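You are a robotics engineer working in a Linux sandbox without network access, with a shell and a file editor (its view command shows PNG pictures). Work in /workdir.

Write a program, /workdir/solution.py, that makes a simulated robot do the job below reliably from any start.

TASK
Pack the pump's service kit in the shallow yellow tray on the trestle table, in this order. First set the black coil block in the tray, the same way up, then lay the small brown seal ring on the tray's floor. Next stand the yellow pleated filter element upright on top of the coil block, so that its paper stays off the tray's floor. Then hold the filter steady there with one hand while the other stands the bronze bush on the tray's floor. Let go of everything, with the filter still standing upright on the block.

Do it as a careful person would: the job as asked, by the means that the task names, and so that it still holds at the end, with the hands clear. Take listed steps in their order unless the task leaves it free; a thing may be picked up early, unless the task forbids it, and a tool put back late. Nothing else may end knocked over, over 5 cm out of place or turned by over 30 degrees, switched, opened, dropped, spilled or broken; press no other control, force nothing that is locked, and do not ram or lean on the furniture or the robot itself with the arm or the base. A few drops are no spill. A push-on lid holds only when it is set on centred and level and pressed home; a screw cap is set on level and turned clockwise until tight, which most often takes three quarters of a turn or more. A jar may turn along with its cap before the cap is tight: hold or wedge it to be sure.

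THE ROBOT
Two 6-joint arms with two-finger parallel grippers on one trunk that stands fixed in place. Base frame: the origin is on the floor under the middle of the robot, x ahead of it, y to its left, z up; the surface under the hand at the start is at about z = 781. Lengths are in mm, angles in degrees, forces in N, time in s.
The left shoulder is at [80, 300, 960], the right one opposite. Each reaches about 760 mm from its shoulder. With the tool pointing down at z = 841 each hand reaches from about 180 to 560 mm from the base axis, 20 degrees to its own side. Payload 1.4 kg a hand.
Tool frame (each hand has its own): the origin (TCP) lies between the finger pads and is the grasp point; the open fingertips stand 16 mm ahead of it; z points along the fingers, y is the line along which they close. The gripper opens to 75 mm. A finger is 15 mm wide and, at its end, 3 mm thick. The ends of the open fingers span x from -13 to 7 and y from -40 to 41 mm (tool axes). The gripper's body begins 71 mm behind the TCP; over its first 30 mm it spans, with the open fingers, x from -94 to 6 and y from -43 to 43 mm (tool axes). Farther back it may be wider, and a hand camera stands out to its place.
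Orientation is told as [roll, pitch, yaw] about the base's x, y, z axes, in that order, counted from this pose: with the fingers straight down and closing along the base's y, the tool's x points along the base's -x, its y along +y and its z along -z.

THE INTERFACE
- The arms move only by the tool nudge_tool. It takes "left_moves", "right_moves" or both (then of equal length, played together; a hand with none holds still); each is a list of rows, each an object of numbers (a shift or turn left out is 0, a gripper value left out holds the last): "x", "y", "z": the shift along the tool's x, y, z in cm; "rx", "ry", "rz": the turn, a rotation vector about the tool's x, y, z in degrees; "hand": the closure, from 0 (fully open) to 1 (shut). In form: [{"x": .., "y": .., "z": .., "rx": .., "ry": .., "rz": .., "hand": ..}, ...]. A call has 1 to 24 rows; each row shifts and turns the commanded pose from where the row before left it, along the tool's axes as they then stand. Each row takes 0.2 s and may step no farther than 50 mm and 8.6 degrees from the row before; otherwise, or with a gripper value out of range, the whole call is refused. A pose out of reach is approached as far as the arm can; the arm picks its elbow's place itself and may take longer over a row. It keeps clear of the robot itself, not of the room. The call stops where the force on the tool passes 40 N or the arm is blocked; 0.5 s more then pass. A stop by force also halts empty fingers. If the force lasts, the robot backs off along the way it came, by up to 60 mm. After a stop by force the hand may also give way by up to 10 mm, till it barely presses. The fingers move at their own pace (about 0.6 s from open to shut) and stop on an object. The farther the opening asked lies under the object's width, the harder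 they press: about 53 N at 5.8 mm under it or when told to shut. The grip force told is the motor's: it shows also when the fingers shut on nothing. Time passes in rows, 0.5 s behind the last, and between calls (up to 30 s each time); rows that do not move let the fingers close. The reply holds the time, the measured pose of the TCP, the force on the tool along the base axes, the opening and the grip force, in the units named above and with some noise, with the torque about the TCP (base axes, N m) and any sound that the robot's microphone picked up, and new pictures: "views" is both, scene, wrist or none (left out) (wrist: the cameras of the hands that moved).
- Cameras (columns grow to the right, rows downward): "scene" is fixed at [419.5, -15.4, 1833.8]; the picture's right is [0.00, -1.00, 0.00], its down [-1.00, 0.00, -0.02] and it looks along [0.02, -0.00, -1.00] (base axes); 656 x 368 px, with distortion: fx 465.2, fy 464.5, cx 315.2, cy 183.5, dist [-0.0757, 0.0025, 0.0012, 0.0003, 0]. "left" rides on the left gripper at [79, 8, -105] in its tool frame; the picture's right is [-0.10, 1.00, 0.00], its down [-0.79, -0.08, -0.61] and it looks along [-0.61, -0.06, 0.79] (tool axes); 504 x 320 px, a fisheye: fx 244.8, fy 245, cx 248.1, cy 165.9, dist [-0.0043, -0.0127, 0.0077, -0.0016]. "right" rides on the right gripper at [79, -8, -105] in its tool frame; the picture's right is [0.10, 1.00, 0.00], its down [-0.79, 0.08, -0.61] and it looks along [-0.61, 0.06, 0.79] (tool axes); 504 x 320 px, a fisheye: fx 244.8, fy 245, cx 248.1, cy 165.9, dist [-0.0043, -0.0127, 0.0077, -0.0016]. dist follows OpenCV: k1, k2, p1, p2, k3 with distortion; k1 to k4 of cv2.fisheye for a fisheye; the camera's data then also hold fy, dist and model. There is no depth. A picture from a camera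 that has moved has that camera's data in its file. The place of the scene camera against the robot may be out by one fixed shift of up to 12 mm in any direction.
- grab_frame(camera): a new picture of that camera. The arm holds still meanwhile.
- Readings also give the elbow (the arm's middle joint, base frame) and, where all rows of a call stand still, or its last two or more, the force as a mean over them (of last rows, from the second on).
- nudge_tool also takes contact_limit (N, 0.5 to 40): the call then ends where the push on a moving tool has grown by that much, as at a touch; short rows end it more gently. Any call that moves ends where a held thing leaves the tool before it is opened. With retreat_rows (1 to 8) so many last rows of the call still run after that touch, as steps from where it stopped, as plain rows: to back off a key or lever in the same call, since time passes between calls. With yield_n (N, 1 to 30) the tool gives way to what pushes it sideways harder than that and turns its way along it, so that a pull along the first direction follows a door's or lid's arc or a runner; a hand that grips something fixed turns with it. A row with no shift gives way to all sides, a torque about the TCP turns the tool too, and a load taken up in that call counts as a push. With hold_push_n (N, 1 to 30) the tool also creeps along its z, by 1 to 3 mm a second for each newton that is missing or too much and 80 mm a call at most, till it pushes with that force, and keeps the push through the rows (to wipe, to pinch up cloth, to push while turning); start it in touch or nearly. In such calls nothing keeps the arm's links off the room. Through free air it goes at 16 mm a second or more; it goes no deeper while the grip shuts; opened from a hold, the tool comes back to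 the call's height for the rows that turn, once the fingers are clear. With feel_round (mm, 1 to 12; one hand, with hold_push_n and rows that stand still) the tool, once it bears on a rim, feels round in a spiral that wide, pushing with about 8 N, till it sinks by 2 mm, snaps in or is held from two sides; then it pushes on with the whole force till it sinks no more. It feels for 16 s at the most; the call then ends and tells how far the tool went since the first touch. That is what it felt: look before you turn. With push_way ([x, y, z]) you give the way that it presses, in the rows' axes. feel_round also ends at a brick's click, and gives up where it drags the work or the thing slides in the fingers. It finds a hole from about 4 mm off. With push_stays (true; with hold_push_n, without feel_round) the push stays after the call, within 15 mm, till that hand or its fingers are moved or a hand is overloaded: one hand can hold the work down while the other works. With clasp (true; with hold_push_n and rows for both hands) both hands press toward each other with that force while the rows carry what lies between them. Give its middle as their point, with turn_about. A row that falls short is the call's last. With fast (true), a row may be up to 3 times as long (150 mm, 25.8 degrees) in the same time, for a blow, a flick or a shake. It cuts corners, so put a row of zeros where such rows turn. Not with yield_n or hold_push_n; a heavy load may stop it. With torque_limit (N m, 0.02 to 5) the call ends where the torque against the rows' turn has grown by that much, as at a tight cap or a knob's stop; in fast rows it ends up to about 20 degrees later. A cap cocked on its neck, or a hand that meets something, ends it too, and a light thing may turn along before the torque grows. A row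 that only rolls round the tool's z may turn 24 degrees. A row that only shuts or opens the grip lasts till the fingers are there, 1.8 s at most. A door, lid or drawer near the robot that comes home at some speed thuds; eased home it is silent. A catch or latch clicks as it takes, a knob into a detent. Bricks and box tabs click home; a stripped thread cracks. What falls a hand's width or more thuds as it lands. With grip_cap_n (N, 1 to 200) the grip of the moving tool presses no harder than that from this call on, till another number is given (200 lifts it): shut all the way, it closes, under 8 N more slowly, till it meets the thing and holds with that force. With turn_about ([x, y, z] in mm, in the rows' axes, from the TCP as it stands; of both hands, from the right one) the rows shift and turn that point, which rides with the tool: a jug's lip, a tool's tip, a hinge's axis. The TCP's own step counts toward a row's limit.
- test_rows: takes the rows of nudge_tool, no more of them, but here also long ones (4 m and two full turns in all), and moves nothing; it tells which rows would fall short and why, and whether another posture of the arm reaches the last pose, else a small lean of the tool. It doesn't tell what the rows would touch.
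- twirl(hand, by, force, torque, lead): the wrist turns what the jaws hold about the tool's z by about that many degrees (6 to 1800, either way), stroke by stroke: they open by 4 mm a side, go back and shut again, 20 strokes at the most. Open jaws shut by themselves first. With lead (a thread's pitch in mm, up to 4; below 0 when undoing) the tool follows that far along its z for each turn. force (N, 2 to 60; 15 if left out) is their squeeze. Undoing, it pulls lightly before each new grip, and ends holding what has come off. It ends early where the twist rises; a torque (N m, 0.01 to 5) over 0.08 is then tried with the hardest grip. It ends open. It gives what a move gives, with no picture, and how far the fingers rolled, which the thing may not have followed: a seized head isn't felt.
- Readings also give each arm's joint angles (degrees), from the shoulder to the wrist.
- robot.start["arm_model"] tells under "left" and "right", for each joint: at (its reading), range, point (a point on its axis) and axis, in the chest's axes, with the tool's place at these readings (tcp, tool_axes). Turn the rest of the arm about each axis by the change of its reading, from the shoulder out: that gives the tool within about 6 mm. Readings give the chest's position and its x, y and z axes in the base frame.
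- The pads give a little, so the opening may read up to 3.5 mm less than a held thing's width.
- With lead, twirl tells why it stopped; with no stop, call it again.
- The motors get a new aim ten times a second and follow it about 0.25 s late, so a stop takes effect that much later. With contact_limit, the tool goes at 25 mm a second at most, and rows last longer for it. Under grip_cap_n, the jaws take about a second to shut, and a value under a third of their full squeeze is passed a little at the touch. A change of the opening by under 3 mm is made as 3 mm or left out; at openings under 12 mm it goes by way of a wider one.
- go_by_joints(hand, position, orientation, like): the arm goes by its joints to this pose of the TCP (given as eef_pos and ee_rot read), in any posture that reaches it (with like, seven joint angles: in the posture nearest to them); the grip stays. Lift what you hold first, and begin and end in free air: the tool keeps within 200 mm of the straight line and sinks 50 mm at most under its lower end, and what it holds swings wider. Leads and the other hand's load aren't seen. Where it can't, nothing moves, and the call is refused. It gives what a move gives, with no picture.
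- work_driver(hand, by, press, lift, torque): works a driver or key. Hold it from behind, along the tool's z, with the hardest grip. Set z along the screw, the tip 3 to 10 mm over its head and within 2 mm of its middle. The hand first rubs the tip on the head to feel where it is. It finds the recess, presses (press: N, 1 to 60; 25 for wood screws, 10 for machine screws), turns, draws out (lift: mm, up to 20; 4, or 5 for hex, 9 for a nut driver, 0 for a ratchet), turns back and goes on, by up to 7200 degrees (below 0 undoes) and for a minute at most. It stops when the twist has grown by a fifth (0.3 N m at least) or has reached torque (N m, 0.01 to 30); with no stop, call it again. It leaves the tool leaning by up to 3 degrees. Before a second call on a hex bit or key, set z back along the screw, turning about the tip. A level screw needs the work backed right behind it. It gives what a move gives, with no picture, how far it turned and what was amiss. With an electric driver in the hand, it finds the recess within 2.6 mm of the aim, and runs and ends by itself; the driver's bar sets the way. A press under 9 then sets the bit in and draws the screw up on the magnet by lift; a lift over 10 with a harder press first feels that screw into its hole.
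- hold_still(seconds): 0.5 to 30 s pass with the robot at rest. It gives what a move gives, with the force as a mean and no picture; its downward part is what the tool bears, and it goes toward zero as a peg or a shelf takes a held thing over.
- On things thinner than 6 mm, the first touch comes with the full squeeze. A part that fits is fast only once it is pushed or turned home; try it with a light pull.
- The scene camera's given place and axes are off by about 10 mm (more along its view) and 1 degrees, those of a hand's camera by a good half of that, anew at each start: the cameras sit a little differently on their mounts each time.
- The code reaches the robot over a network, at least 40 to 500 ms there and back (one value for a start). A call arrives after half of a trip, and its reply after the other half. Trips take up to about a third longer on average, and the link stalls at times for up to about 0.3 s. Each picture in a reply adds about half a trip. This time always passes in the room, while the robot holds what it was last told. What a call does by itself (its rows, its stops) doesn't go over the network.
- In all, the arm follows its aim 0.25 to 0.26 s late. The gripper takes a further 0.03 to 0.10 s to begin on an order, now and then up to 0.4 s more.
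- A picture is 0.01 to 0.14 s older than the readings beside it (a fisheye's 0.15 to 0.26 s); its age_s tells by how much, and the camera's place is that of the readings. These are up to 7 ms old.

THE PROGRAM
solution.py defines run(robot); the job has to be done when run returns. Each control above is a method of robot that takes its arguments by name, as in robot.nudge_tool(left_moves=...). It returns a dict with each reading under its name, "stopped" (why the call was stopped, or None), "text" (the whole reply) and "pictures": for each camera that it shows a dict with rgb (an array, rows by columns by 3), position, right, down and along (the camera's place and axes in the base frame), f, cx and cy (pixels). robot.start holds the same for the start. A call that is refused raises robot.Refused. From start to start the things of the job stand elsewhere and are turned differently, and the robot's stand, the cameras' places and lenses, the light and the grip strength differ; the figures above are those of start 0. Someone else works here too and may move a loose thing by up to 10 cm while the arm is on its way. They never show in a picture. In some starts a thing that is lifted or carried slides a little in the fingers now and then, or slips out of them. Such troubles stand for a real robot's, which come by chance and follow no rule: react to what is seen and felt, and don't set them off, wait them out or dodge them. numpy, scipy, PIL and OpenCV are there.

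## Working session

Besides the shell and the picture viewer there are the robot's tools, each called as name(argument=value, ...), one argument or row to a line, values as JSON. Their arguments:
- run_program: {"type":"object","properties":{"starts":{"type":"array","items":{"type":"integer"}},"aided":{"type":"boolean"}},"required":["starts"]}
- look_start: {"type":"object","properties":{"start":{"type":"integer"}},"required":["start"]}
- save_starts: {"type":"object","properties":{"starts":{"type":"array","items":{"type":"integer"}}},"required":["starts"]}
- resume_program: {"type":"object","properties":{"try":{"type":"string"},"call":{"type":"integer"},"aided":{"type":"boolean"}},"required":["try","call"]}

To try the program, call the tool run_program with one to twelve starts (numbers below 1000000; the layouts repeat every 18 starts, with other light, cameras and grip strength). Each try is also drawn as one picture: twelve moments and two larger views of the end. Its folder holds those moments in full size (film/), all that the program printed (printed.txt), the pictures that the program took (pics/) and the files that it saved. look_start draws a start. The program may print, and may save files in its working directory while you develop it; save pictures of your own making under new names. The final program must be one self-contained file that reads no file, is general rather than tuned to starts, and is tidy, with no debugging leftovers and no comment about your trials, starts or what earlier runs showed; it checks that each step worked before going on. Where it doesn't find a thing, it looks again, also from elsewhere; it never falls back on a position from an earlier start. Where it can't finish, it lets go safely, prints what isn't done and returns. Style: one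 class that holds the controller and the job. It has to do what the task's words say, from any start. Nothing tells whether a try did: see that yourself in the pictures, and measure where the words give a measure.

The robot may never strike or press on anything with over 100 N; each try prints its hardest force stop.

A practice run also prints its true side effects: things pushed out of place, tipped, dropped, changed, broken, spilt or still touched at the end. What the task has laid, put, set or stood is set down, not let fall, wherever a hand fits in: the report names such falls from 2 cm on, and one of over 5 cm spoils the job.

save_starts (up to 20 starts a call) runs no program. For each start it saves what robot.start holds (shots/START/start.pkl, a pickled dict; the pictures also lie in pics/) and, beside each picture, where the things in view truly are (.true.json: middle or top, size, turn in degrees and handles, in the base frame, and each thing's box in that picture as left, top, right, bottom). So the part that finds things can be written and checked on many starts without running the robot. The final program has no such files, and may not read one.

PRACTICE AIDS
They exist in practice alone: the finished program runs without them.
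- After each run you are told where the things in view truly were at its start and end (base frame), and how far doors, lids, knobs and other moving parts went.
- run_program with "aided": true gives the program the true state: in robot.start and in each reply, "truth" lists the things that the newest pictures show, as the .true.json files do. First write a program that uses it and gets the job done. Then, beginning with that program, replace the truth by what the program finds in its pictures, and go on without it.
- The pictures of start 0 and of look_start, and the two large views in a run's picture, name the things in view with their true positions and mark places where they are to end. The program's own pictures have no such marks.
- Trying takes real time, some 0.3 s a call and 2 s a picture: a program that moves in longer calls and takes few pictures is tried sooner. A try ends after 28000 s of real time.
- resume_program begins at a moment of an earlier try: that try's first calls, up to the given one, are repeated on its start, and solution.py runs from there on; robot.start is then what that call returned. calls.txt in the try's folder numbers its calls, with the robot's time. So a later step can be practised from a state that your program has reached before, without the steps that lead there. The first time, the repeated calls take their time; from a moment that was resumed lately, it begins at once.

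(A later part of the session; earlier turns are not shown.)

```bash
sed -n 860,1320p /workdir/solution.py
```

```text
                if held and (held.lifted and 'left the tool' in stopped or not self.has_in_fingers(side, held.name)):
                    held.lifted, self.borne[side] = False, 0
                    self.things.pop(held.name, None)
                    stopped = f'the {held.name} is not in the fingers'
            if stopped:
                raise RuntimeError(stopped)

    def has_in_fingers(self, hand, name):
        return -SHAPES[name].give < self.reading[hand + '_opening'] - SHAPES[name].width < 6

    def steer(self, hand, aims, pace):
        """Leads the motors' aim through joint angles, by at most so many mm a row."""
        rows, last = [], links(hand, self.aim[hand])[-1]
        for before, aim in zip([self.aim[hand]] + aims, aims):
            origin, whole = last, between(last, links(hand, aim)[-1])
            bend = np.abs(aim - before)[1:3].max()
            count = int(max(norm(whole[:3]) / pace, np.degrees(norm(whole[3:])) / 7, bend / 5)) + 1
            for i in range(1, count + 1):
                pose = origin @ twist(whole * i / count)
                step, last = between(last, pose), pose
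                rows.append(dict(zip(ROW_KEYS, np.r_[step[:3] / 10, np.degrees(step[3:])].tolist())))
        self.aim[hand], self.borne[hand] = aims[-1], self.load(hand)
        self.nudge(hand, rows + [{}, {}])

    def bearing_aim(self, hand, joints):
        """The aim at which the arm just bears its load at these joint angles."""
        return joints + droop(hand, joints, self.load(hand))

    def relax(self, hand):
        """Stays in place and pushes on nothing."""
        self.steer(hand, [self.bearing_aim(hand, self.joints(hand))], 8)

    def command(self, hand, tool):
        """What the joints must read for the tool to be truly at this pose."""
        joints = joints_for(hand, inv(self.base(hand, self.state)) @ tool)
        return joints - self.joint_errors(hand, self.posture(hand, joints), self.state)

    def move(self, hand, path, pace=12):
        """Moves through true tool poses, with each joint's aim leading by its friction."""
        joints, aims = self.joints(hand), []
        lead = self.aim[hand] - joints - droop(hand, joints, self.borne[hand])
        for tool in path:
            target = self.command(hand, tool)
            way = np.sign(target - joints)
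            lead = np.where(np.abs(target - joints) > 0.08, way * np.maximum(way * lead, FRICTION), lead)
            aims += [self.bearing_aim(hand, angles) + lead for angles in ([target] if aims else [joints, target])]
            joints = target
        self.steer(hand, aims, pace)

    def settle(self, hand, tool, within):
        """Moves straight to a pose and corrects until the soft arm is truly there, above all along the jaws' line."""
        for attempt in range(5):
            miss = norm(between(self.tool(hand), tool) * [1, 2, 1, 86, 86, 86])
            if miss < within + attempt / 2:
                return
            self.move(hand, [tool], pace=1.5 * within)
        if distance(self.tool(hand), tool) > within + 7:
            raise RuntimeError(f'the {hand} arm does not get to its pose')

    def margins(self, hand, tools):
        """How many degrees each joint has to spare at these poses."""
        joints = joints_for(hand, inv(self.base(hand, self.state)) @ tools) - self.state[SLOTS[hand][:6]]
        return np.minimum(joints - JOINT_RANGE[0], JOINT_RANGE[1] - joints)

    def surroundings(self, but=None):
        """What an arm keeps clear of, besides the other one; the block gets a berth once it bears the filter."""
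        loaded = [(LOADED_BLOCK, self.pose(BLOCK))] if self.in_place(FILTER) and but != BLOCK else []
        return self.standing(but) + self.keep_out + loaded

    def obstacles(self, hand, but=None):
        return self.surroundings(but) + self.bodies(OTHER[hand])

    def within_reach(self, hand, polar):
        """The pose nearest to a polar one that the arm can take, by drawing in and tilting."""
        changes = sorted(product(range(-160, 81, 20), range(-30, 41, 10)), key=lambda c: abs(c[0]) + 2.5 * abs(c[1]))
        for reach, tilt in changes:
            changed = polar + (reach, 0, 0, 0, tilt)
            if self.margins(hand, from_polar(hand, changed)).min() > -3:
                return changed
        return polar

    def room_along(self, hand, tools):
        """How clear the hand and what it carries are of everything else, at each of these poses."""
        points, held = hand_points(hand, self.gap(hand), tools), self.held[hand]
        if held:
            points = np.concatenate([points, apply(tools @ held.grip, BODIES[held.name].points)], 1)
        return clearance(points, self.obstacles(hand) + [(TABLE_TOP, shift(z=TABLE))])

    def route(self, hand, goal, slack):
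        """Legs that lead up, across and down to a pose, no farther round than it takes to pass everything well."""
        start, end = to_polar(hand, self.tool(hand)), to_polar(hand, goal)
        best, route = 2 - slack, None
        low, high = sorted([start[2], end[2]])
        detours = product(np.r_[np.arange(high, 1120, 20), np.arange(high - 30, low, -30)], (0, 70, 140))
        for top, inward in sorted(detours, key=lambda detour: abs(detour[0] - high) + detour[1]):
            first, last = (self.within_reach(hand, np.r_[p[:2], top, p[3:]]) for p in (start, end))
            middle = self.within_reach(hand, (first + last) / 2 - (inward, 0, 0, 0, 0))
            legs = [polar_line(hand, *ends) for ends in ((start, first), (first, middle), (middle, last), (last, end))]
            legs[1:3] = [np.vstack([legs[1], legs[2][1:]])]
            if self.margins(hand, np.vstack(legs[1:])).min() < -8:
                continue
            up, across, down, sagging = (self.room_along(hand, leg) for leg in legs + [shift(z=-DIP) @ legs[1]])
            room = min(up.min() + max(0, 25 - up[0]), across.min(), sagging.min(),
                       down.min() + max(0, 25 - down[-1]))
            if room > best + 2:
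                best, route = room, legs
            if best > 21:
                break
        if route is None:
            raise RuntimeError(f'the {hand} arm finds no clear way')
        route[-1][-1] = goal
        return route

    def cross(self, hand, leg):
        """Follows a leg through free air, where only friction can keep the arm from its aim."""
        if len(leg) > 3 or distance(self.tool(hand), leg[-1]) > 6:
            self.move(hand, leg[1:], pace=35)
            rest = self.bearing_aim(hand, self.joints(hand))
            self.aim[hand] = np.clip(self.aim[hand], rest - FRICTION, rest + FRICTION)
            self.play[hand] = self.extend(np.zeros(6), PLAY)

    def travel(self, hand, goal, slack=0):
        """Goes to a pose, and looks whether the way is still clear before it goes down among the parts."""
        up, across, down = self.route(hand, goal, slack)
        self.cross(hand, up)
        self.cross(hand, across)
        if goal[2, 3] < min(down[0, 2, 3] - 20, 960):
            room = self.room_along(hand, down).min()
            self.look(hand)
            if self.room_along(hand, down).min() < min(room, 15) - 8:
                raise RuntimeError(f'something has come in the way of the {hand} arm')
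        self.cross(hand, down)

    def park(self, hand, slack=0):
        goal = from_polar(hand, PARKED[hand])
        if norm(between(self.tool(hand), goal)[:3]) > 30:
            self.travel(hand, goal, slack)

    def open_to(self, hand, opening):
        if abs(self.reading[hand + '_opening'] - opening) > 3:
            self.nudge(hand, [{'hand': 1 - opening / 75}, {}, {}])

    # ------------------------------------------------------------ planning

    @staticmethod
    def grips(name):
        """A part's pose in the tool, for each pinch and each tilt of the hand; the fingertips stay over its foot."""
        grips = []
        for (height, ahead), tilt in product(SHAPES[name].pinches, TILTS):
            tool = tool_pose((0, 0, height), 0, tilt) @ shift(z=-ahead)
            tip = (tool @ shift(6.5, 0, 16))[2, 3]
            grips.append(inv(shift(z=max(0, 1.5 - tip)) @ tool))
        return np.array(grips)

    @staticmethod
    def clear_opening(name):
        return min(75, SHAPES[name].width + 16)

    def holds(self, hand, name, pose, grips, obstacles, slack=0):
        """For each grip: the least cost of having the hand on a part at this pose, and the pose spun to suit."""
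        spins = (0, 180)
        if SHAPES[name].round:
            spins = np.arange(-90, 91, 15) + to_polar(hand, pose)[1] - yaw_of(pose)
        spun = np.array([pose @ turn('z', spin) for spin in spins])
        tools = spun @ inv(grips)[:, None]
        ways = np.stack([tools, tools @ shift(z=-STANDOFF / 2), tools @ shift(z=-STANDOFF),
                         shift(z=HOVER) @ tools, shift(z=55) @ tools], 2)
        margins = self.margins(hand, ways)
        margins[:, :, -1] += 6
        margins = margins.min(2)
        opening = self.clear_opening(name)
        behind_fingers = gripper(hand, opening).corners[gripper(hand, opening).corners[:, 2] < -60]
        room = apply(tools, behind_fingers)[..., 2].min(-1) - TABLE - TRAY_FLOOR / 2
        possible = (margins.min(-1) > -2 * slack) & (room > 3 - slack)
        if possible.any():
            points = hand_points(hand, opening, ways[possible])
            room[possible] = np.minimum(room[possible], clearance(points, obstacles).min(-1))
        costs = (1.5 * (np.maximum(0, 1 - margins / 25) ** 2).sum(-1) + 2.5 * np.maximum(0, 1.25 - room / 20) ** 2
                 + (np.arccos(-tools[..., 2, 2].clip(-1, 1)) / 1.2) ** 2 + 0.3 * (1 - margins[..., 5] / 112) ** 2
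                 + 4 * np.maximum(0, 1 - margins[..., 2] / 18) ** 2 + (np.arange(len(grips)) // len(TILTS))[:, None])
        costs[~possible | (room < 3 - slack)] = np.inf
        return costs.min(1), spun[costs.argmin(1)]

    def is_free(self, name, pose, room):
        return clearance(apply(pose, BODIES[name].points), self.surroundings(but=name)) > room

    def foresee(self, spot):
        """With the block at this spot of the tray: the cost of the last step, and the spot that the bush then gets."""
        key = self.things[TRAY].slots[0], *np.round(spot[:2, 3] / 15)
        if key not in self.foreseen:
            tray, future = self.pose(TRAY), copy(self)
            future.things = {name: self.things[name] for name in (TRAY, BUSH)}
            future.locate(BLOCK, tray @ spot, 1)
            future.locate(FILTER, tray @ spot @ shift(z=65), 1)
            hand = 'left' if tray[1, 1] * spot[1, 3] < 0 else 'right'
            costs, holds = future.endings(hand, BUSH)
            fetching = self.holds(hand, BUSH, self.pose(BUSH), self.grips(BUSH), [])[0].min()
            cost = min(50, costs.min() + min(fetching, SHAPES[BUSH].relay_cost) + future.fetch_first(hand))
            self.foreseen[key] = cost, (inv(tray) @ holds[costs.argmin()].goal if cost < 50 else spot)
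        return self.foreseen[key]

    def fetch_first(self, hand):
        """Whether the arm that holds the filter would bar this hand's way to the bush."""
        return SIDE[hand] * (self.pose(BUSH) - self.pose(FILTER))[1, 3] < 200

    def goals(self, name):
        """The poses at which a part may end, each with what it costs the later steps."""
        if name == FILTER:
            return [(0, self.pose(BLOCK) @ shift(z=65))]
        tray = self.pose(TRAY)
        spots = [spot for spot in (BLOCK_SPOTS if name == BLOCK else SPOTS) if self.is_free(name, tray @ spot, 12)]
        if name == BLOCK:
            return [(self.foresee(spot)[0], tray @ spot) for spot in spots]
        if name == RING:
            _, bush = self.foresee(inv(tray) @ self.pose(BLOCK))
            return [((max(0, 100 - apart(spot, bush)) / 20) ** 2, tray @ spot) for spot in spots]
        return [(0, tray @ spot) for spot in spots]

    def relay_spots(self, name):
        """Free places on the table, near both arms, where one hand can leave a part for the other."""
        spots = [shift(x, y, TABLE) for x, y in product(*(np.arange(*ends, 30) for ends in WORK_AREA))
                 if (self.free_table @ (x, y, 1)).max() < 0]
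        spots = [spot for spot in spots if not self.lies_over(TRAY, spot, TRAY_INSIDE)
                 and self.is_free(RING if name == BLOCK else name, spot, 35)]
        spots = sorted(spots, key=lambda spot: max(apart(spot, shoulder(hand)) for hand in SIDE))[:14]
        if name == BLOCK:
            spots = [spot @ turn('z', yaw) for spot in spots for yaw in range(0, 180, 30)]
        return [spot for spot in spots if self.is_free(name, spot, 20)]

    def steadying(self, hand, goal, grip):
        """The best hold on the standing filter while this hand comes from its side to set the bush at a goal."""
        tool = goal @ inv(grip)
        lifted = to_polar(hand, shift(z=STANDOFF) @ tool)
        way = [from_polar(hand, np.r_[place, lifted[2:]]) for place in np.linspace(lifted[:2], PARKED[hand][:2], 6)[:2]]
        obstacles = self.surroundings(but=FILTER)
        for pose in way + [tool, tool @ shift(z=-STANDOFF), way[0] @ shift(z=-STANDOFF)]:
            obstacles += arm_bodies(hand, self.clear_opening(BUSH), pose)[1:]
        grips = self.grips(FILTER)
        costs, poses = self.holds(OTHER[hand], FILTER, self.pose(FILTER), grips, obstacles)
        return Record(cost=costs.min(), grip=grips[costs.argmin()], pose=poses[costs.argmin()], goal=goal)

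    def endings(self, hand, name):
        """For each grip, the best way for a hand to set a part down for good: cost, and how the filter is steadied."""
        grips, goals = self.grips(name), self.goals(name)
        if not goals:
            raise RuntimeError(f'the tray has no room for the {name}')
        obstacles = self.surroundings(but=name)
        costs, poses = map(np.array, zip(*(self.holds(hand, name, goal, grips, obstacles) for _, goal in goals)))
        costs += np.array([cost for cost, _ in goals])[:, None]
        holds, best = [None] * len(goals), np.inf
        if name == BUSH:
            unhindered = self.holds(OTHER[hand], FILTER, self.pose(FILTER), self.grips(FILTER), [])[0].min()
            for i in np.argsort(costs.min(1)):
                if costs[i].min() + unhindered + 0.3 < best:
                    holds[i] = self.steadying(hand, poses[i, costs[i].argmin()], grips[costs[i].argmin()])
                costs[i] += holds[i].cost if holds[i] else np.inf
                best = min(best, costs[i].min())
        return costs.min(0), [holds[i] for i in costs.argmin(0)]

    def slip_risk(self, hand, name):
        """For each grip, a price on taking the bush over the tray by its top edge, pinched at full stretch."""
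        stretched = name == BUSH and apart(self.pose(name), shoulder(hand)) > 640
        return 6 * stretched * (np.arange(len(self.grips(name))) >= len(TILTS))

    def plan(self, name, slack=0):
        """The next carry of a part: straight to a goal, or to a place from where it gets there better."""
        grips, obstacles, extra = self.grips(name), self.surroundings(but=name), SHAPES[name].relay_cost
        picks = {hand: self.holds(hand, name, self.pose(name), grips, obstacles, slack)[0]
                 + self.tried.setdefault((hand, name), np.zeros(len(grips))) for hand in SIDE}
        ends = {hand: self.endings(hand, name) for hand in SIDE}
        options = [(picks[hand] + costs + self.slip_risk(hand, name), hand, None) for hand, (costs, _) in ends.items()]
        if min(costs.min() for costs, _, _ in options) > min(costs.min() for costs, _ in ends.values()) + extra:
            for spot in self.relay_spots(name):
                there = {hand: self.holds(hand, name, spot, grips, obstacles, slack)[0] for hand in SIDE}
                onward = min((there[hand] + costs).min() for hand, (costs, _) in ends.items())
                options += [(picks[hand] + there[hand] + onward + extra, hand, spot) for hand in SIDE]
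        costs, hand, relay = min(options, key=lambda option: option[0].min())
        if np.isinf(costs.min()):
            if not slack:
                return self.plan(name, SLACK)
            self.things[name].seen = False
            raise RuntimeError(f'no hand can take the {name} to its place')
        self.tried[hand, name] += 0.2 + 0.4 * (costs == costs.min())
        steadying = None if relay is not None else ends[hand][1][costs.argmin()]
        return Record(hand=hand, grip=grips[costs.argmin()], relay=relay, steadying=steadying)

    def best_goal(self, hand, name, grip, goals, slack=0):
        """Of these goals, the pose at which this grip sets the part down best."""
        obstacles, best, chosen = self.obstacles(hand, but=name), np.inf, None
        for cost, goal in goals:
            (effort,), (spun,) = self.holds(hand, name, goal, [grip], obstacles, SLACK + slack)
            if cost + effort < best:
                best, chosen = cost + effort, spun
        if chosen is None:
            raise RuntimeError(f'the {hand} hand cannot have the {name} there')
        return chosen

    # ------------------------------------------------------------ handling

    def grasp(self, hand, name, grip, pose=None):
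        """Comes up to a part along the fingers, looking and correcting on the way, and grips it."""
        if pose is None:
            pose = self.best_goal(hand, name, grip, [(0, self.pose(name))])
        self.open_to(hand, self.clear_opening(name))
        self.travel(hand, pose @ inv(grip) @ shift(z=-STANDOFF))
        for back, within in ((STANDOFF, 8), (STANDOFF / 2, 6), (10, 3.5)):
            self.settle(hand, pose @ inv(grip) @ shift(z=-back), within)
            self.look(hand, name)
            if not self.things[name].seen:
                raise RuntimeError(f'the {name} is not where it was')
            planned, pose = pose, aligned(name, self.pose(name), pose)
            if distance(planned, pose) > 15:
                raise RuntimeError(f'the {name} has moved')
            self.settle(hand, pose @ inv(grip) @ shift(z=-back), within)
        self.settle(hand, pose @ inv(grip), 3.5)
        if name == RING:         # it is so flat that the fingertips may be pressing on the table
            self.relax(hand)
        held = self.held[hand] = Record(name=name, grip=grip, origin=pose, lifted=False)
        self.nudge(hand, [{'hand': 1}, {}, {}, {}], grip_cap_n=SHAPES[name].squeeze)
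        held.grip = inv(self.tool(hand)) @ pose
        held.grip[1, 3] -= (held.grip @ shift(z=inv(held.grip)[2, 3]))[1, 3]

    def set_down(self, hand, goals, slack=0):
        """Carries the held part to the best of its goals, which are asked for anew after each look, and lowers it."""
        held = self.held[hand]
        for _ in range(4):
            goal = self.best_goal(hand, held.name, held.grip, goals(), slack)
            self.travel(hand, shift(z=HOVER) @ goal @ inv(held.grip), slack)
            self.look('scene')
            for height, within in ((HOVER, 8), (10, 3.5)):
                self.settle(hand, shift(z=height) @ goal @ inv(held.grip), within)
                self.look(hand)
                spots = [aligned(held.name, spot, goal) for _, spot in goals()]
                planned, goal = goal, min(spots, key=lambda spot: distance(goal, spot), default=None)
                if goal is None or distance(planned, goal) > 10:
                    break
                self.settle(hand, shift(z=height) @ goal @ inv(held.grip), within)
            else:
                return self.lower(hand, goal @ inv(held.grip))
        raise RuntimeError(f'the place for the {held.name} keeps moving')

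    def lower(self, hand, tool):
        """Goes down through a pose until the held part bears on something, and gives its weight over to that."""
        try:
            self.move(hand, [tool], pace=3)
            lead, depth = self.aim[hand] - self.command(hand, tool), 0
            while depth < 24 and self.tool(hand)[2, 3] < tool[2, 3] - depth + 4.5:
                depth += 3
                self.steer(hand, [self.command(hand, shift(z=-depth) @ tool) + lead], 3)
        except RuntimeError as stop:
            if 'blocked' not in str(stop):
                raise
        held = self.held[hand]
        self.locate(held.name, self.tool(hand) @ held.grip, 3)
        held.lifted = False
        self.relax(hand)

    def let_go(self, hand):
        """Opens the fingers, draws them back along their length and looks at what they have left."""
        name, self.held[hand] = self.held[hand].name, None
        self.open_to(hand, self.clear_opening(name))
        self.move(hand, [shift(z=DIP / 2) @ self.tool(hand) @ shift(z=-STANDOFF)])
        self.look(hand, name)

    def in_place(self, name):
        if name not in self.things:
            return False
        pose = self.pose(name)
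        if name == FILTER:
            return self.lies_over(BLOCK, pose, (20, 12)) and pose[2, 3] > TABLE + 50
        return self.lies_over(TRAY, pose, TRAY_INSIDE) and pose[2, 3] < TABLE + 20

    def pick_up(self, hand, name, grip):
        self.grasp(hand, name, grip)
        tool = self.tool(hand)
        self.held[hand].lifted = True
        self.move(hand, [shift(z=HOVER) @ tool], pace=7)
        self.look(hand)

    def advance(self):
        """Makes one carry toward the first step that is not yet done."""
        name = STEPS[self.finished][0]
        self.attempts[name] += 1
        if self.attempts[name] > 4 and name in self.look('scene') and self.in_place(name):
            self.finished += 1       # it has slipped into place and cannot be taken up
            return
        leg = self.plan(name)
        hand, holder, steadying = leg.hand, OTHER[leg.hand], leg.steadying
        if steadying:
            if self.fetch_first(hand):
                self.pick_up(hand, name, leg.grip)
                self.travel(hand, shift(z=STANDOFF) @ steadying.goal @ inv(leg.grip))
            self.grasp(holder, FILTER, steadying.grip, steadying.pose)
            self.relax(holder)
        if not self.held[hand]:
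            self.pick_up(hand, name, leg.grip)
        self.set_down(hand, lambda: self.goals(name) if leg.relay is None else [(0, leg.relay)])
        self.let_go(hand)
        if steadying:
            self.park(hand)
            self.let_go(holder)
        self.finished += leg.relay is None

    def clear_hand(self, hand, slack=0):
        """Puts back what is carried, lets go and takes the arm out of the way."""
        held = self.held[hand]
        if held and held.lifted:
            spots = [(0, held.origin)] + [(2, spot) for spot in self.relay_spots(held.name)]
            self.set_down(hand, lambda: spots, slack)
        if held:
            self.let_go(hand)
        self.park(hand, slack)

    def clear_hands(self):
        """Clears both hands; one that is hemmed in gets a second turn after the other, with less room to spare."""
        for hand in SIDE:
            with suppress(RuntimeError):
                self.clear_hand(hand)
        for hand in SIDE:
            self.clear_hand(hand, DIP)

    def calibrate(self):
        """Shows the parts to all three cameras and marks which side of the tray is free to work on."""
        self.look('scene', *SHAPES)
        parts = [self.pose(name) for name in self.things if name != TRAY]
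        middle = np.mean(parts, 0) if parts else shift(500, 0)
        for hand in SIDE:
            self.survey(hand, to_polar(hand, middle)[1])
        self.take_stock()
        tray = self.pose(TRAY)
        outward = -np.sign((inv(tray) @ middle)[1, 3])
        self.keep_out.append((solid([box((-260, 260), (130 * outward, 420 * outward), (0, 120))], 500), tray))
        self.free_table = ConvexHull([self.pose(name)[:2, 3] for name in SHAPES], qhull_options='QJ').equations

    def run(self):
        troubles = RuntimeError, self.robot.Refused
        for _ in range(30):
            try:
                self.clear_hands()
                if self.free_table is None:
                    self.calibrate()
                else:
                    self.take_stock()
                while not all(self.in_place(name) for name, _ in STEPS[:self.finished]):
                    self.finished -= 1
                if self.finished == len(STEPS):
                    print('The kit is packed.')
                    return
                self.advance()
            except troubles as trouble:
                print(f'Trying again: {trouble}.')
        try:
            self.clear_hands()
        except troubles as trouble:
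            print(f'The hands are not clear: {trouble}.')
        for _, undone in STEPS[self.finished:]:
            print(f'Not done: {undone}.')


def run(robot):
    KitPacker(robot).run()
```

run_program(
  starts=[399,400,401,402,403,404,405,406,407,408,409,410],
  aided=false,
)

```text
start 399: the program ran to its end; ended at 709 s after 309 calls; force stops 0; side effects: none; picture: runs/015_start399/film.png
truly, at the start (base frame, mm): coil block middle [424.0, 92.0, 813.0], turned -47.0 degrees; kit tray middle [504.0, -148.0, 803.0], turned 179.0 degrees; small shaft seal middle [615.0, 296.0, 786.0], turned 94.0 degrees; filter element middle [577.0, 87.0, 841.0], turned 165.0 degrees; large bronze bush middle [762.0, 222.0, 798.0], turned 13.0 degrees; gear pump middle [542.0, -379.0, 837.0], turned -80.0 degrees; yellow rag middle [603.0, -567.0, 792.0], its own corners [[521.0, -515.0, 784.0], [520.0, -527.0, 789.0], [507.0, -537.0, 791.0], [525.0, -513.0, 801.0]], 28% lying open
truly, at the end (base frame, mm): coil block middle [445.0, -109.0, 817.0], turned 0.0 degrees; kit tray middle [504.0, -148.0, 803.0], turned 179.0 degrees; small shaft seal middle [500.0, -188.0, 790.0], turned -43.0 degrees; filter element middle [444.0, -113.0, 910.0], turned 145.0 degrees; large bronze bush middle [613.0, -165.0, 802.0], turned -66.0 degrees; gear pump middle [542.0, -379.0, 837.0], turned -80.0 degrees; yellow rag middle [603.0, -567.0, 792.0], its own corners [[521.0, -515.0, 784.0], [520.0, -527.0, 789.0], [507.0, -537.0, 791.0], [525.0, -513.0, 801.0]], 28% lying open
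Trying again: the coil block is not where it was.
Trying again: stopped in row 4 (left hand): the arm was blocked; the commanded pose is now the measured one.
The kit is packed.

start 400: the program ran to its end; ended at 1029 s after 383 calls; force stops 0; side effects: none; picture: runs/015_start400/film.png
truly, at the start (base frame, mm): coil block middle [415.0, 100.0, 813.0], turned -153.0 degrees; kit tray middle [470.0, -112.0, 803.0], turned 9.0 degrees; small shaft seal middle [446.0, 238.0, 786.0], turned -56.0 degrees; filter element middle [648.0, 89.0, 841.0], turned -64.0 degrees; large bronze bush middle [685.0, 241.0, 798.0], turned -58.0 degrees; gear pump middle [492.0, -379.0, 837.0], turned -80.0 degrees; yellow rag middle [553.0, -567.0, 792.0], its own corners [[471.0, -515.0, 784.0], [470.0, -527.0, 789.0], [457.0, -537.0, 791.0], [475.0, -513.0, 801.0]], 28% lying open
truly, at the end (base frame, mm): coil block middle [417.0, -160.0, 817.0], turned -171.0 degrees; kit tray middle [470.0, -112.0, 803.0], turned 9.0 degrees; small shaft seal middle [401.0, -81.0, 790.0], turned -124.0 degrees; filter element middle [420.0, -166.0, 910.0], turned -98.0 degrees; large bronze bush middle [530.0, -92.0, 802.0], turned -120.0 degrees; gear pump middle [492.0, -379.0, 837.0], turned -80.0 degrees; yellow rag middle [553.0, -567.0, 792.0], its own corners [[471.0, -515.0, 784.0], [470.0, -527.0, 789.0], [457.0, -537.0, 791.0], [475.0, -513.0, 801.0]], 28% lying open
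Trying again: the coil block has moved.
Trying again: stopped in row 2 (right hand): the arm was blocked; the commanded pose is now the measured one.
Trying again: stopped in row 24 (right hand): the arm was blocked; the commanded pose is now the measured one.
Trying again: stopped in row 8 (right hand): the arm was blocked; the commanded pose is now the measured one.
Trying again: stopped in row 9 (right hand): the arm was blocked; the commanded pose is now the measured one.
Trying again: stopped in row 22 (right hand): the arm was blocked; the commanded pose is now the measured one.
Trying again: stopped in row 22 (right hand): the arm was blocked; the commanded pose is now the measured one.
Trying again: stopped in row 24 (right hand): the arm was blocked; the commanded pose is now the measured one.
The kit is packed.

start 401: the program ran to its end; ended at 431 s after 189 calls; force stops 0; side effects: none; picture: runs/015_start401/film.png
truly, at the start (base frame, mm): coil block middle [413.0, 99.0, 813.0], turned -99.0 degrees; kit tray middle [534.0, -151.0, 803.0], turned 179.0 degrees; small shaft seal middle [362.0, 250.0, 786.0], turned -86.0 degrees; filter element middle [583.0, 174.0, 841.0], turned 42.0 degrees; large bronze bush middle [493.0, 298.0, 798.0], turned -60.0 degrees; gear pump middle [442.0, -379.0, 837.0], turned -80.0 degrees; yellow rag middle [503.0, -567.0, 792.0], its own corners [[421.0, -515.0, 784.0], [420.0, -527.0, 789.0], [407.0, -537.0, 791.0], [425.0, -513.0, 801.0]], 28% lying open
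truly, at the end (base frame, mm): coil block middle [593.0, -190.0, 817.0], turned 179.0 degrees; kit tray middle [534.0, -151.0, 803.0], turned 179.0 degrees; small shaft seal middle [473.0, -191.0, 790.0], turned -163.0 degrees; filter element middle [601.0, -190.0, 910.0], turned -4.0 degrees; large bronze bush middle [437.0, -106.0, 802.0], turned -64.0 degrees; gear pump middle [442.0, -379.0, 837.0], turned -80.0 degrees; yellow rag middle [503.0, -567.0, 792.0], its own corners [[421.0, -515.0, 784.0], [420.0, -527.0, 789.0], [407.0, -537.0, 791.0], [425.0, -513.0, 801.0]], 28% lying open
Trying again: the coil block has moved.
The kit is packed.

start 402: the program ran to its end; ended at 414 s after 184 calls; force stops 0; side effects: none; picture: runs/015_start402/film.png
truly, at the start (base frame, mm): coil block middle [454.0, 3.0, 813.0], turned -177.0 degrees; kit tray middle [449.0, -171.0, 803.0], turned -171.0 degrees; small shaft seal middle [422.0, 249.0, 786.0], turned -11.0 degrees; filter element middle [723.0, 29.0, 841.0], turned -84.0 degrees; large bronze bush middle [565.0, 130.0, 798.0], turned 9.0 degrees; gear pump middle [492.0, -429.0, 837.0], turned -80.0 degrees; yellow rag middle [553.0, -617.0, 792.0], its own corners [[471.0, -565.0, 784.0], [470.0, -577.0, 789.0], [457.0, -587.0, 791.0], [475.0, -563.0, 801.0]], 28% lying open
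truly, at the end (base frame, mm): coil block middle [397.0, -218.0, 817.0], turned -171.0 degrees; kit tray middle [450.0, -171.0, 803.0], turned -171.0 degrees; small shaft seal middle [380.0, -136.0, 790.0], turned -87.0 degrees; filter element middle [399.0, -223.0, 910.0], turned -151.0 degrees; large bronze bush middle [507.0, -147.0, 802.0], turned -48.0 degrees; gear pump middle [492.0, -429.0, 837.0], turned -80.0 degrees; yellow rag middle [553.0, -617.0, 792.0], its own corners [[471.0, -565.0, 784.0], [470.0, -577.0, 789.0], [457.0, -587.0, 791.0], [475.0, -563.0, 801.0]], 28% lying open; hardener pail middle [500.0, 810.0, 924.0], turned -60.0 degrees
The kit is packed.

start 403: the program ran to its end; ended at 489 s after 211 calls; force stops 0; side effects: none; picture: runs/015_start403/film.png
truly, at the start (base frame, mm): coil block middle [367.0, 82.0, 813.0], turned 15.0 degrees; kit tray middle [500.0, -160.0, 803.0], turned 0.0 degrees; small shaft seal middle [489.0, 228.0, 786.0], turned 10.0 degrees; filter element middle [495.0, 0.0, 841.0], turned -34.0 degrees; large bronze bush middle [677.0, 49.0, 798.0], turned 14.0 degrees; gear pump middle [492.0, -429.0, 837.0], turned -80.0 degrees; yellow rag middle [553.0, -617.0, 792.0], its own corners [[471.0, -565.0, 784.0], [470.0, -577.0, 789.0], [457.0, -587.0, 791.0], [475.0, -563.0, 801.0]], 28% lying open
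truly, at the end (base frame, mm): coil block middle [559.0, -198.0, 817.0], turned 0.0 degrees; kit tray middle [500.0, -160.0, 803.0], turned 0.0 degrees; small shaft seal middle [528.0, -121.0, 790.0], turned 7.0 degrees; filter element middle [561.0, -198.0, 910.0], turned -61.0 degrees; large bronze bush middle [442.0, -149.0, 802.0], turned 41.0 degrees; gear pump middle [492.0, -429.0, 837.0], turned -80.0 degrees; yellow rag middle [553.0, -617.0, 792.0], its own corners [[471.0, -565.0, 784.0], [470.0, -577.0, 789.0], [457.0, -587.0, 791.0], [475.0, -563.0, 801.0]], 28% lying open
The kit is packed.

start 404: the program ran to its end; ended at 530 s after 227 calls; force stops 0; side effects: none; picture: runs/015_start404/film.png
truly, at the start (base frame, mm): coil block middle [456.0, 29.0, 813.0], turned -100.0 degrees; kit tray middle [493.0, -198.0, 803.0], turned -5.0 degrees; small shaft seal middle [438.0, 205.0, 786.0], turned 178.0 degrees; filter element middle [753.0, -90.0, 841.0], turned -102.0 degrees; large bronze bush middle [717.0, 191.0, 798.0], turned 100.0 degrees; gear pump middle [542.0, -479.0, 837.0], turned -80.0 degrees; yellow rag middle [603.0, -667.0, 792.0], its own corners [[521.0, -615.0, 784.0], [520.0, -627.0, 789.0], [507.0, -637.0, 791.0], [525.0, -613.0, 801.0]], 28% lying open
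truly, at the end (base frame, mm): coil block middle [548.0, -242.0, 817.0], turned 175.0 degrees; kit tray middle [493.0, -198.0, 803.0], turned -6.0 degrees; small shaft seal middle [497.0, -159.0, 790.0], turned -161.0 degrees; filter element middle [554.0, -238.0, 910.0], turned -109.0 degrees; large bronze bush middle [435.0, -183.0, 802.0], turned 39.0 degrees; gear pump middle [542.0, -479.0, 837.0], turned -80.0 degrees; yellow rag middle [603.0, -667.0, 792.0], its own corners [[521.0, -615.0, 784.0], [520.0, -627.0, 789.0], [507.0, -637.0, 791.0], [525.0, -613.0, 801.0]], 28% lying open; hardener pail middle [550.0, 760.0, 924.0], turned -60.0 degrees; pail lid middle [550.0, 760.0, 1075.0], turned -60.0 degrees
The kit is packed.

start 405: the program ran to its end; ended at 505 s after 215 calls; force stops 0; side effects: none; picture: runs/015_start405/film.png
truly, at the start (base frame, mm): coil block middle [539.0, 132.0, 813.0], turned 145.0 degrees; kit tray middle [481.0, -163.0, 803.0], turned 1.0 degrees; small shaft seal middle [372.0, 176.0, 786.0], turned 82.0 degrees; filter element middle [702.0, 16.0, 841.0], turned 49.0 degrees; large bronze bush middle [559.0, -17.0, 798.0], turned -107.0 degrees; gear pump middle [492.0, -429.0, 837.0], turned -80.0 degrees; yellow rag middle [553.0, -617.0, 792.0], its own corners [[471.0, -565.0, 784.0], [470.0, -577.0, 789.0], [457.0, -587.0, 791.0], [475.0, -563.0, 801.0]], 28% lying open
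truly, at the end (base frame, mm): coil block middle [423.0, -127.0, 817.0], turned -178.0 degrees; kit tray middle [481.0, -163.0, 803.0], turned 1.0 degrees; small shaft seal middle [482.0, -202.0, 790.0], turned -37.0 degrees; filter element middle [423.0, -128.0, 910.0], turned 24.0 degrees; large bronze bush middle [584.0, -110.0, 802.0], turned -42.0 degrees; gear pump middle [492.0, -429.0, 837.0], turned -80.0 degrees; yellow rag middle [553.0, -617.0, 792.0], its own corners [[471.0, -565.0, 784.0], [470.0, -577.0, 789.0], [457.0, -587.0, 791.0], [475.0, -563.0, 801.0]], 28% lying open
The kit is packed.

start 406: the program ran to its end; ended at 431 s after 183 calls; force stops 0; side effects: none; picture: runs/015_start406/film.png
truly, at the start (base frame, mm): coil block middle [435.0, 84.0, 813.0], turned 174.0 degrees; kit tray middle [450.0, -110.0, 803.0], turned 0.0 degrees; small shaft seal middle [293.0, 129.0, 786.0], turned -22.0 degrees; filter element middle [666.0, 55.0, 841.0], turned 63.0 degrees; large bronze bush middle [640.0, 238.0, 798.0], turned 60.0 degrees; gear pump middle [442.0, -379.0, 837.0], turned -80.0 degrees; yellow rag middle [503.0, -567.0, 792.0], its own corners [[421.0, -515.0, 784.0], [420.0, -527.0, 789.0], [407.0, -537.0, 791.0], [425.0, -513.0, 801.0]], 28% lying open
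truly, at the end (base frame, mm): coil block middle [389.0, -150.0, 817.0], turned -179.0 degrees; kit tray middle [450.0, -110.0, 803.0], turned 0.0 degrees; small shaft seal middle [389.0, -73.0, 790.0], turned -48.0 degrees; filter element middle [388.0, -152.0, 910.0], turned 32.0 degrees; large bronze bush middle [512.0, -96.0, 802.0], turned -5.0 degrees; gear pump middle [442.0, -379.0, 837.0], turned -80.0 degrees; yellow rag middle [503.0, -567.0, 792.0], its own corners [[421.0, -515.0, 784.0], [420.0, -527.0, 789.0], [407.0, -537.0, 791.0], [425.0, -513.0, 801.0]], 28% lying open
The kit is packed.

start 407: the program ran to its end; ended at 392 s after 175 calls; force stops 0; side effects: none; picture: runs/015_start407/film.png
truly, at the start (base frame, mm): coil block middle [456.0, 97.0, 813.0], turned 77.0 degrees; kit tray middle [573.0, -113.0, 803.0], turned 179.0 degrees; small shaft seal middle [355.0, 216.0, 786.0], turned -146.0 degrees; filter element middle [634.0, 150.0, 841.0], turned 136.0 degrees; large bronze bush middle [589.0, 250.0, 798.0], turned 162.0 degrees; gear pump middle [492.0, -379.0, 837.0], turned -80.0 degrees; yellow rag middle [553.0, -567.0, 792.0], its own corners [[471.0, -515.0, 784.0], [470.0, -527.0, 789.0], [457.0, -537.0, 791.0], [475.0, -513.0, 801.0]], 28% lying open
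truly, at the end (base frame, mm): coil block middle [632.0, -154.0, 817.0], turned -1.0 degrees; kit tray middle [574.0, -113.0, 803.0], turned 179.0 degrees; small shaft seal middle [512.0, -155.0, 790.0], turned 126.0 degrees; filter element middle [637.0, -153.0, 910.0], turned 97.0 degrees; large bronze bush middle [481.0, -73.0, 802.0], turned 170.0 degrees; gear pump middle [492.0, -379.0, 837.0], turned -80.0 degrees; yellow rag middle [553.0, -567.0, 792.0], its own corners [[471.0, -515.0, 784.0], [470.0, -527.0, 789.0], [457.0, -537.0, 791.0], [475.0, -513.0, 801.0]], 28% lying open
The kit is packed.

start 408: the program ran to its end; ended at 601 s after 250 calls; force stops 0; side effects: none; picture: runs/015_start408/film.png
truly, at the start (base frame, mm): coil block middle [375.0, 126.0, 813.0], turned -158.0 degrees; kit tray middle [545.0, -157.0, 803.0], turned -25.0 degrees; small shaft seal middle [508.0, 184.0, 786.0], turned 156.0 degrees; filter element middle [705.0, 75.0, 841.0], turned 166.0 degrees; large bronze bush middle [575.0, 54.0, 798.0], turned -78.0 degrees; gear pump middle [492.0, -429.0, 837.0], turned -80.0 degrees; yellow rag middle [553.0, -617.0, 792.0], its own corners [[471.0, -565.0, 784.0], [470.0, -577.0, 789.0], [457.0, -587.0, 791.0], [475.0, -563.0, 801.0]], 28% lying open
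truly, at the end (base frame, mm): coil block middle [584.0, -217.0, 817.0], turned 156.0 degrees; kit tray middle [545.0, -157.0, 803.0], turned -25.0 degrees; small shaft seal middle [562.0, -120.0, 790.0], turned 157.0 degrees; filter element middle [586.0, -217.0, 910.0], turned 109.0 degrees; large bronze bush middle [466.0, -103.0, 802.0], turned -82.0 degrees; gear pump middle [492.0, -429.0, 837.0], turned -80.0 degrees; yellow rag middle [553.0, -617.0, 792.0], its own corners [[471.0, -565.0, 784.0], [470.0, -577.0, 789.0], [457.0, -587.0, 791.0], [475.0, -563.0, 801.0]], 28% lying open; hardener pail middle [500.0, 810.0, 924.0], turned -60.0 degrees
The kit is packed.

start 409: the program ran to its end; ended at 725 s after 282 calls; force stops 0; side effects: none; picture: runs/015_start409/film.png
truly, at the start (base frame, mm): coil block middle [437.0, 28.0, 813.0], turned 175.0 degrees; kit tray middle [506.0, -149.0, 803.0], turned 6.0 degrees; small shaft seal middle [534.0, 289.0, 786.0], turned 174.0 degrees; filter element middle [687.0, 47.0, 841.0], turned 51.0 degrees; large bronze bush middle [544.0, 172.0, 798.0], turned 41.0 degrees; gear pump middle [542.0, -379.0, 837.0], turned -80.0 degrees; yellow rag middle [603.0, -567.0, 792.0], its own corners [[521.0, -515.0, 784.0], [520.0, -527.0, 789.0], [507.0, -537.0, 791.0], [525.0, -513.0, 801.0]], 28% lying open
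truly, at the end (base frame, mm): coil block middle [568.0, -179.0, 817.0], turned -173.0 degrees; kit tray middle [506.0, -149.0, 803.0], turned 5.0 degrees; small shaft seal middle [500.0, -95.0, 790.0], turned -172.0 degrees; filter element middle [569.0, -184.0, 910.0], turned 14.0 degrees; large bronze bush middle [417.0, -117.0, 802.0], turned -42.0 degrees; gear pump middle [542.0, -379.0, 837.0], turned -80.0 degrees; yellow rag middle [603.0, -567.0, 792.0], its own corners [[521.0, -515.0, 784.0], [520.0, -527.0, 789.0], [507.0, -537.0, 791.0], [525.0, -513.0, 801.0]], 28% lying open
Trying again: the coil block has moved.
Trying again: the coil block is not in the fingers.
Trying again: stopped in row 22 (right hand): the arm was blocked; the commanded pose is now the measured one.
The kit is packed.

start 410: the program ran to its end; ended at 609 s after 247 calls; force stops 0; side effects: none; picture: runs/015_start410/film.png
truly, at the start (base frame, mm): coil block middle [355.0, 72.0, 813.0], turned 159.0 degrees; kit tray middle [450.0, -164.0, 803.0], turned -178.0 degrees; small shaft seal middle [346.0, 235.0, 786.0], turned 47.0 degrees; filter element middle [657.0, 86.0, 841.0], turned 25.0 degrees; large bronze bush middle [614.0, -19.0, 798.0], turned -77.0 degrees; gear pump middle [492.0, -429.0, 837.0], turned -80.0 degrees; yellow rag middle [553.0, -617.0, 792.0], its own corners [[471.0, -565.0, 784.0], [470.0, -577.0, 789.0], [457.0, -587.0, 791.0], [475.0, -563.0, 801.0]], 28% lying open
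truly, at the end (base frame, mm): coil block middle [508.0, -123.0, 817.0], turned -177.0 degrees; kit tray middle [450.0, -164.0, 803.0], turned -178.0 degrees; small shaft seal middle [479.0, -206.0, 790.0], turned -100.0 degrees; filter element middle [508.0, -124.0, 910.0], turned 1.0 degrees; large bronze bush middle [348.0, -184.0, 802.0], turned -103.0 degrees; gear pump middle [492.0, -429.0, 837.0], turned -80.0 degrees; yellow rag middle [553.0, -617.0, 792.0], its own corners [[471.0, -565.0, 784.0], [470.0, -577.0, 789.0], [457.0, -587.0, 791.0], [475.0, -563.0, 801.0]], 28% lying open; hardener pail middle [500.0, 810.0, 924.0], turned -60.0 degrees
The kit is packed.
```

```bash
cd /workdir/runs; ls 015_start400; ls 015_start400/pics | wc -l; ls 015_start400/film; head -c 2500 015_start400/calls.txt; grep -n -i "block" 015_start400/calls.txt | head -30
```

```text
calls.txt
film
film.png
pics
printed.txt
solution.py
224
00_0s.png
01_46s.png
02_127s.png
03_187s.png
04_284s.png
05_390s.png
06_536s.png
07_592s.png
08_694s.png
09_829s.png
10_967s.png
11_1029s.png
1 2.4 s nudge_tool
2 6.0 s nudge_tool
3 8.6 s nudge_tool
4 12.1 s nudge_tool
5 12.6 s grab_frame
6 17.1 s nudge_tool
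7 21.0 s nudge_tool
8 21.4 s grab_frame
9 25.8 s nudge_tool
10 26.2 s grab_frame
11 31.7 s nudge_tool
12 32.2 s grab_frame
13 36.9 s nudge_tool
14 38.6 s nudge_tool
15 40.4 s nudge_tool
16 45.7 s nudge_tool
17 46.2 s grab_frame
18 50.8 s nudge_tool
19 52.5 s nudge_tool
20 52.9 s grab_frame
21 58.7 s nudge_tool
22 59.1 s grab_frame
23 65.8 s nudge_tool
24 67.4 s nudge_tool
25 69.2 s nudge_tool
26 69.7 s grab_frame
27 105.6 s nudge_tool
28 107.3 s nudge_tool
29 107.8 s grab_frame
30 111.7 s nudge_tool
31 113.5 s nudge_tool
32 115.3 s nudge_tool
33 115.7 s grab_frame
34 119.6 s nudge_tool
35 125.4 s nudge_tool
36 127.1 s nudge_tool
37 127.6 s grab_frame
38 135.0 s nudge_tool
39 137.4 s nudge_tool
40 137.9 s grab_frame
41 141.6 s nudge_tool
42 142.0 s grab_frame
43 145.3 s nudge_tool
44 145.7 s grab_frame
45 149.2 s nudge_tool
46 151.4 s nudge_tool
47 151.9 s grab_frame
48 155.3 s nudge_tool
49 157.3 s nudge_tool
50 163.0 s nudge_tool
51 164.9 s nudge_tool
52 168.3 s nudge_tool
53 170.4 s nudge_tool
54 170.8 s grab_frame
55 173.9 s nudge_tool
56 174.3 s grab_frame
57 175.3 s grab_frame
58 178.8 s nudge_tool
59 180.5 s nudge_tool
60 182.6 s nudge_tool
61 183.0 s grab_frame
62 186.6 s nudge_tool
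63 188.1 s nudge_tool
64 189.6 s nudge_tool
65 193.6 s nudge_tool
66 195.7 s nudge_tool
67 198.7 s nudge_tool
68 199.2 s grab_frame
69 203.0 s nudge_tool
70 208.9 s nudge_tool
71 211.3 s nudge_tool
72 213.0 s nudge_tool
73 213.4 s grab_frame
74 221.1 s nudge_tool
75 223.4 s nudge_tool
76 223.8 s grab_frame
77 227.6 s nudge_tool
78 228.0 s grab_frame
79 230.8 s nudge_tool
80 233.4 s nudge_tool
81 235.3 s nudge_tool
82 235.8 s grab_frame
83 240.0 s nudge_tool
84 242.2 s nudge_tool
85 242.6 s grab_frame
86 245.9 s nudge_tool
87 248.6 s nudge_tool
88 250.8 s nudge_tool
89 252.7 s nudge_tool
90 259.0 s nudge_tool
91 262.4 s nudge_tool
92 265.6 s nudge_tool
93 267.9 s nudge_tool
94 270.5 s nudge_tool
95 271.0 s grab_frame
96 274.8 s nudge_tool
97 278.3 s nudge_tool
98 281.5 s nudge_tool
99 283.9 s nudge_tool
100 286.5 s nudge_tool
101 286.9 s grab_frame
102 289.9 s nudge_tool
103 290.3 s grab_frame
104 291.6 s grab_frame
105 295.7 s nudge_tool
106 296.1 s grab_frame
107 300.0 s nudge_tool
108 301.8 s nudge_tool
109 303.5 s nudge_tool
110 307.1 s nudge_tool
111 309.2 s nudge_tool
112 312.1 s nudge_tool
113 312.5 s grab_frame
114 316.6 s nudge_tool
115 322.3 s nud
```

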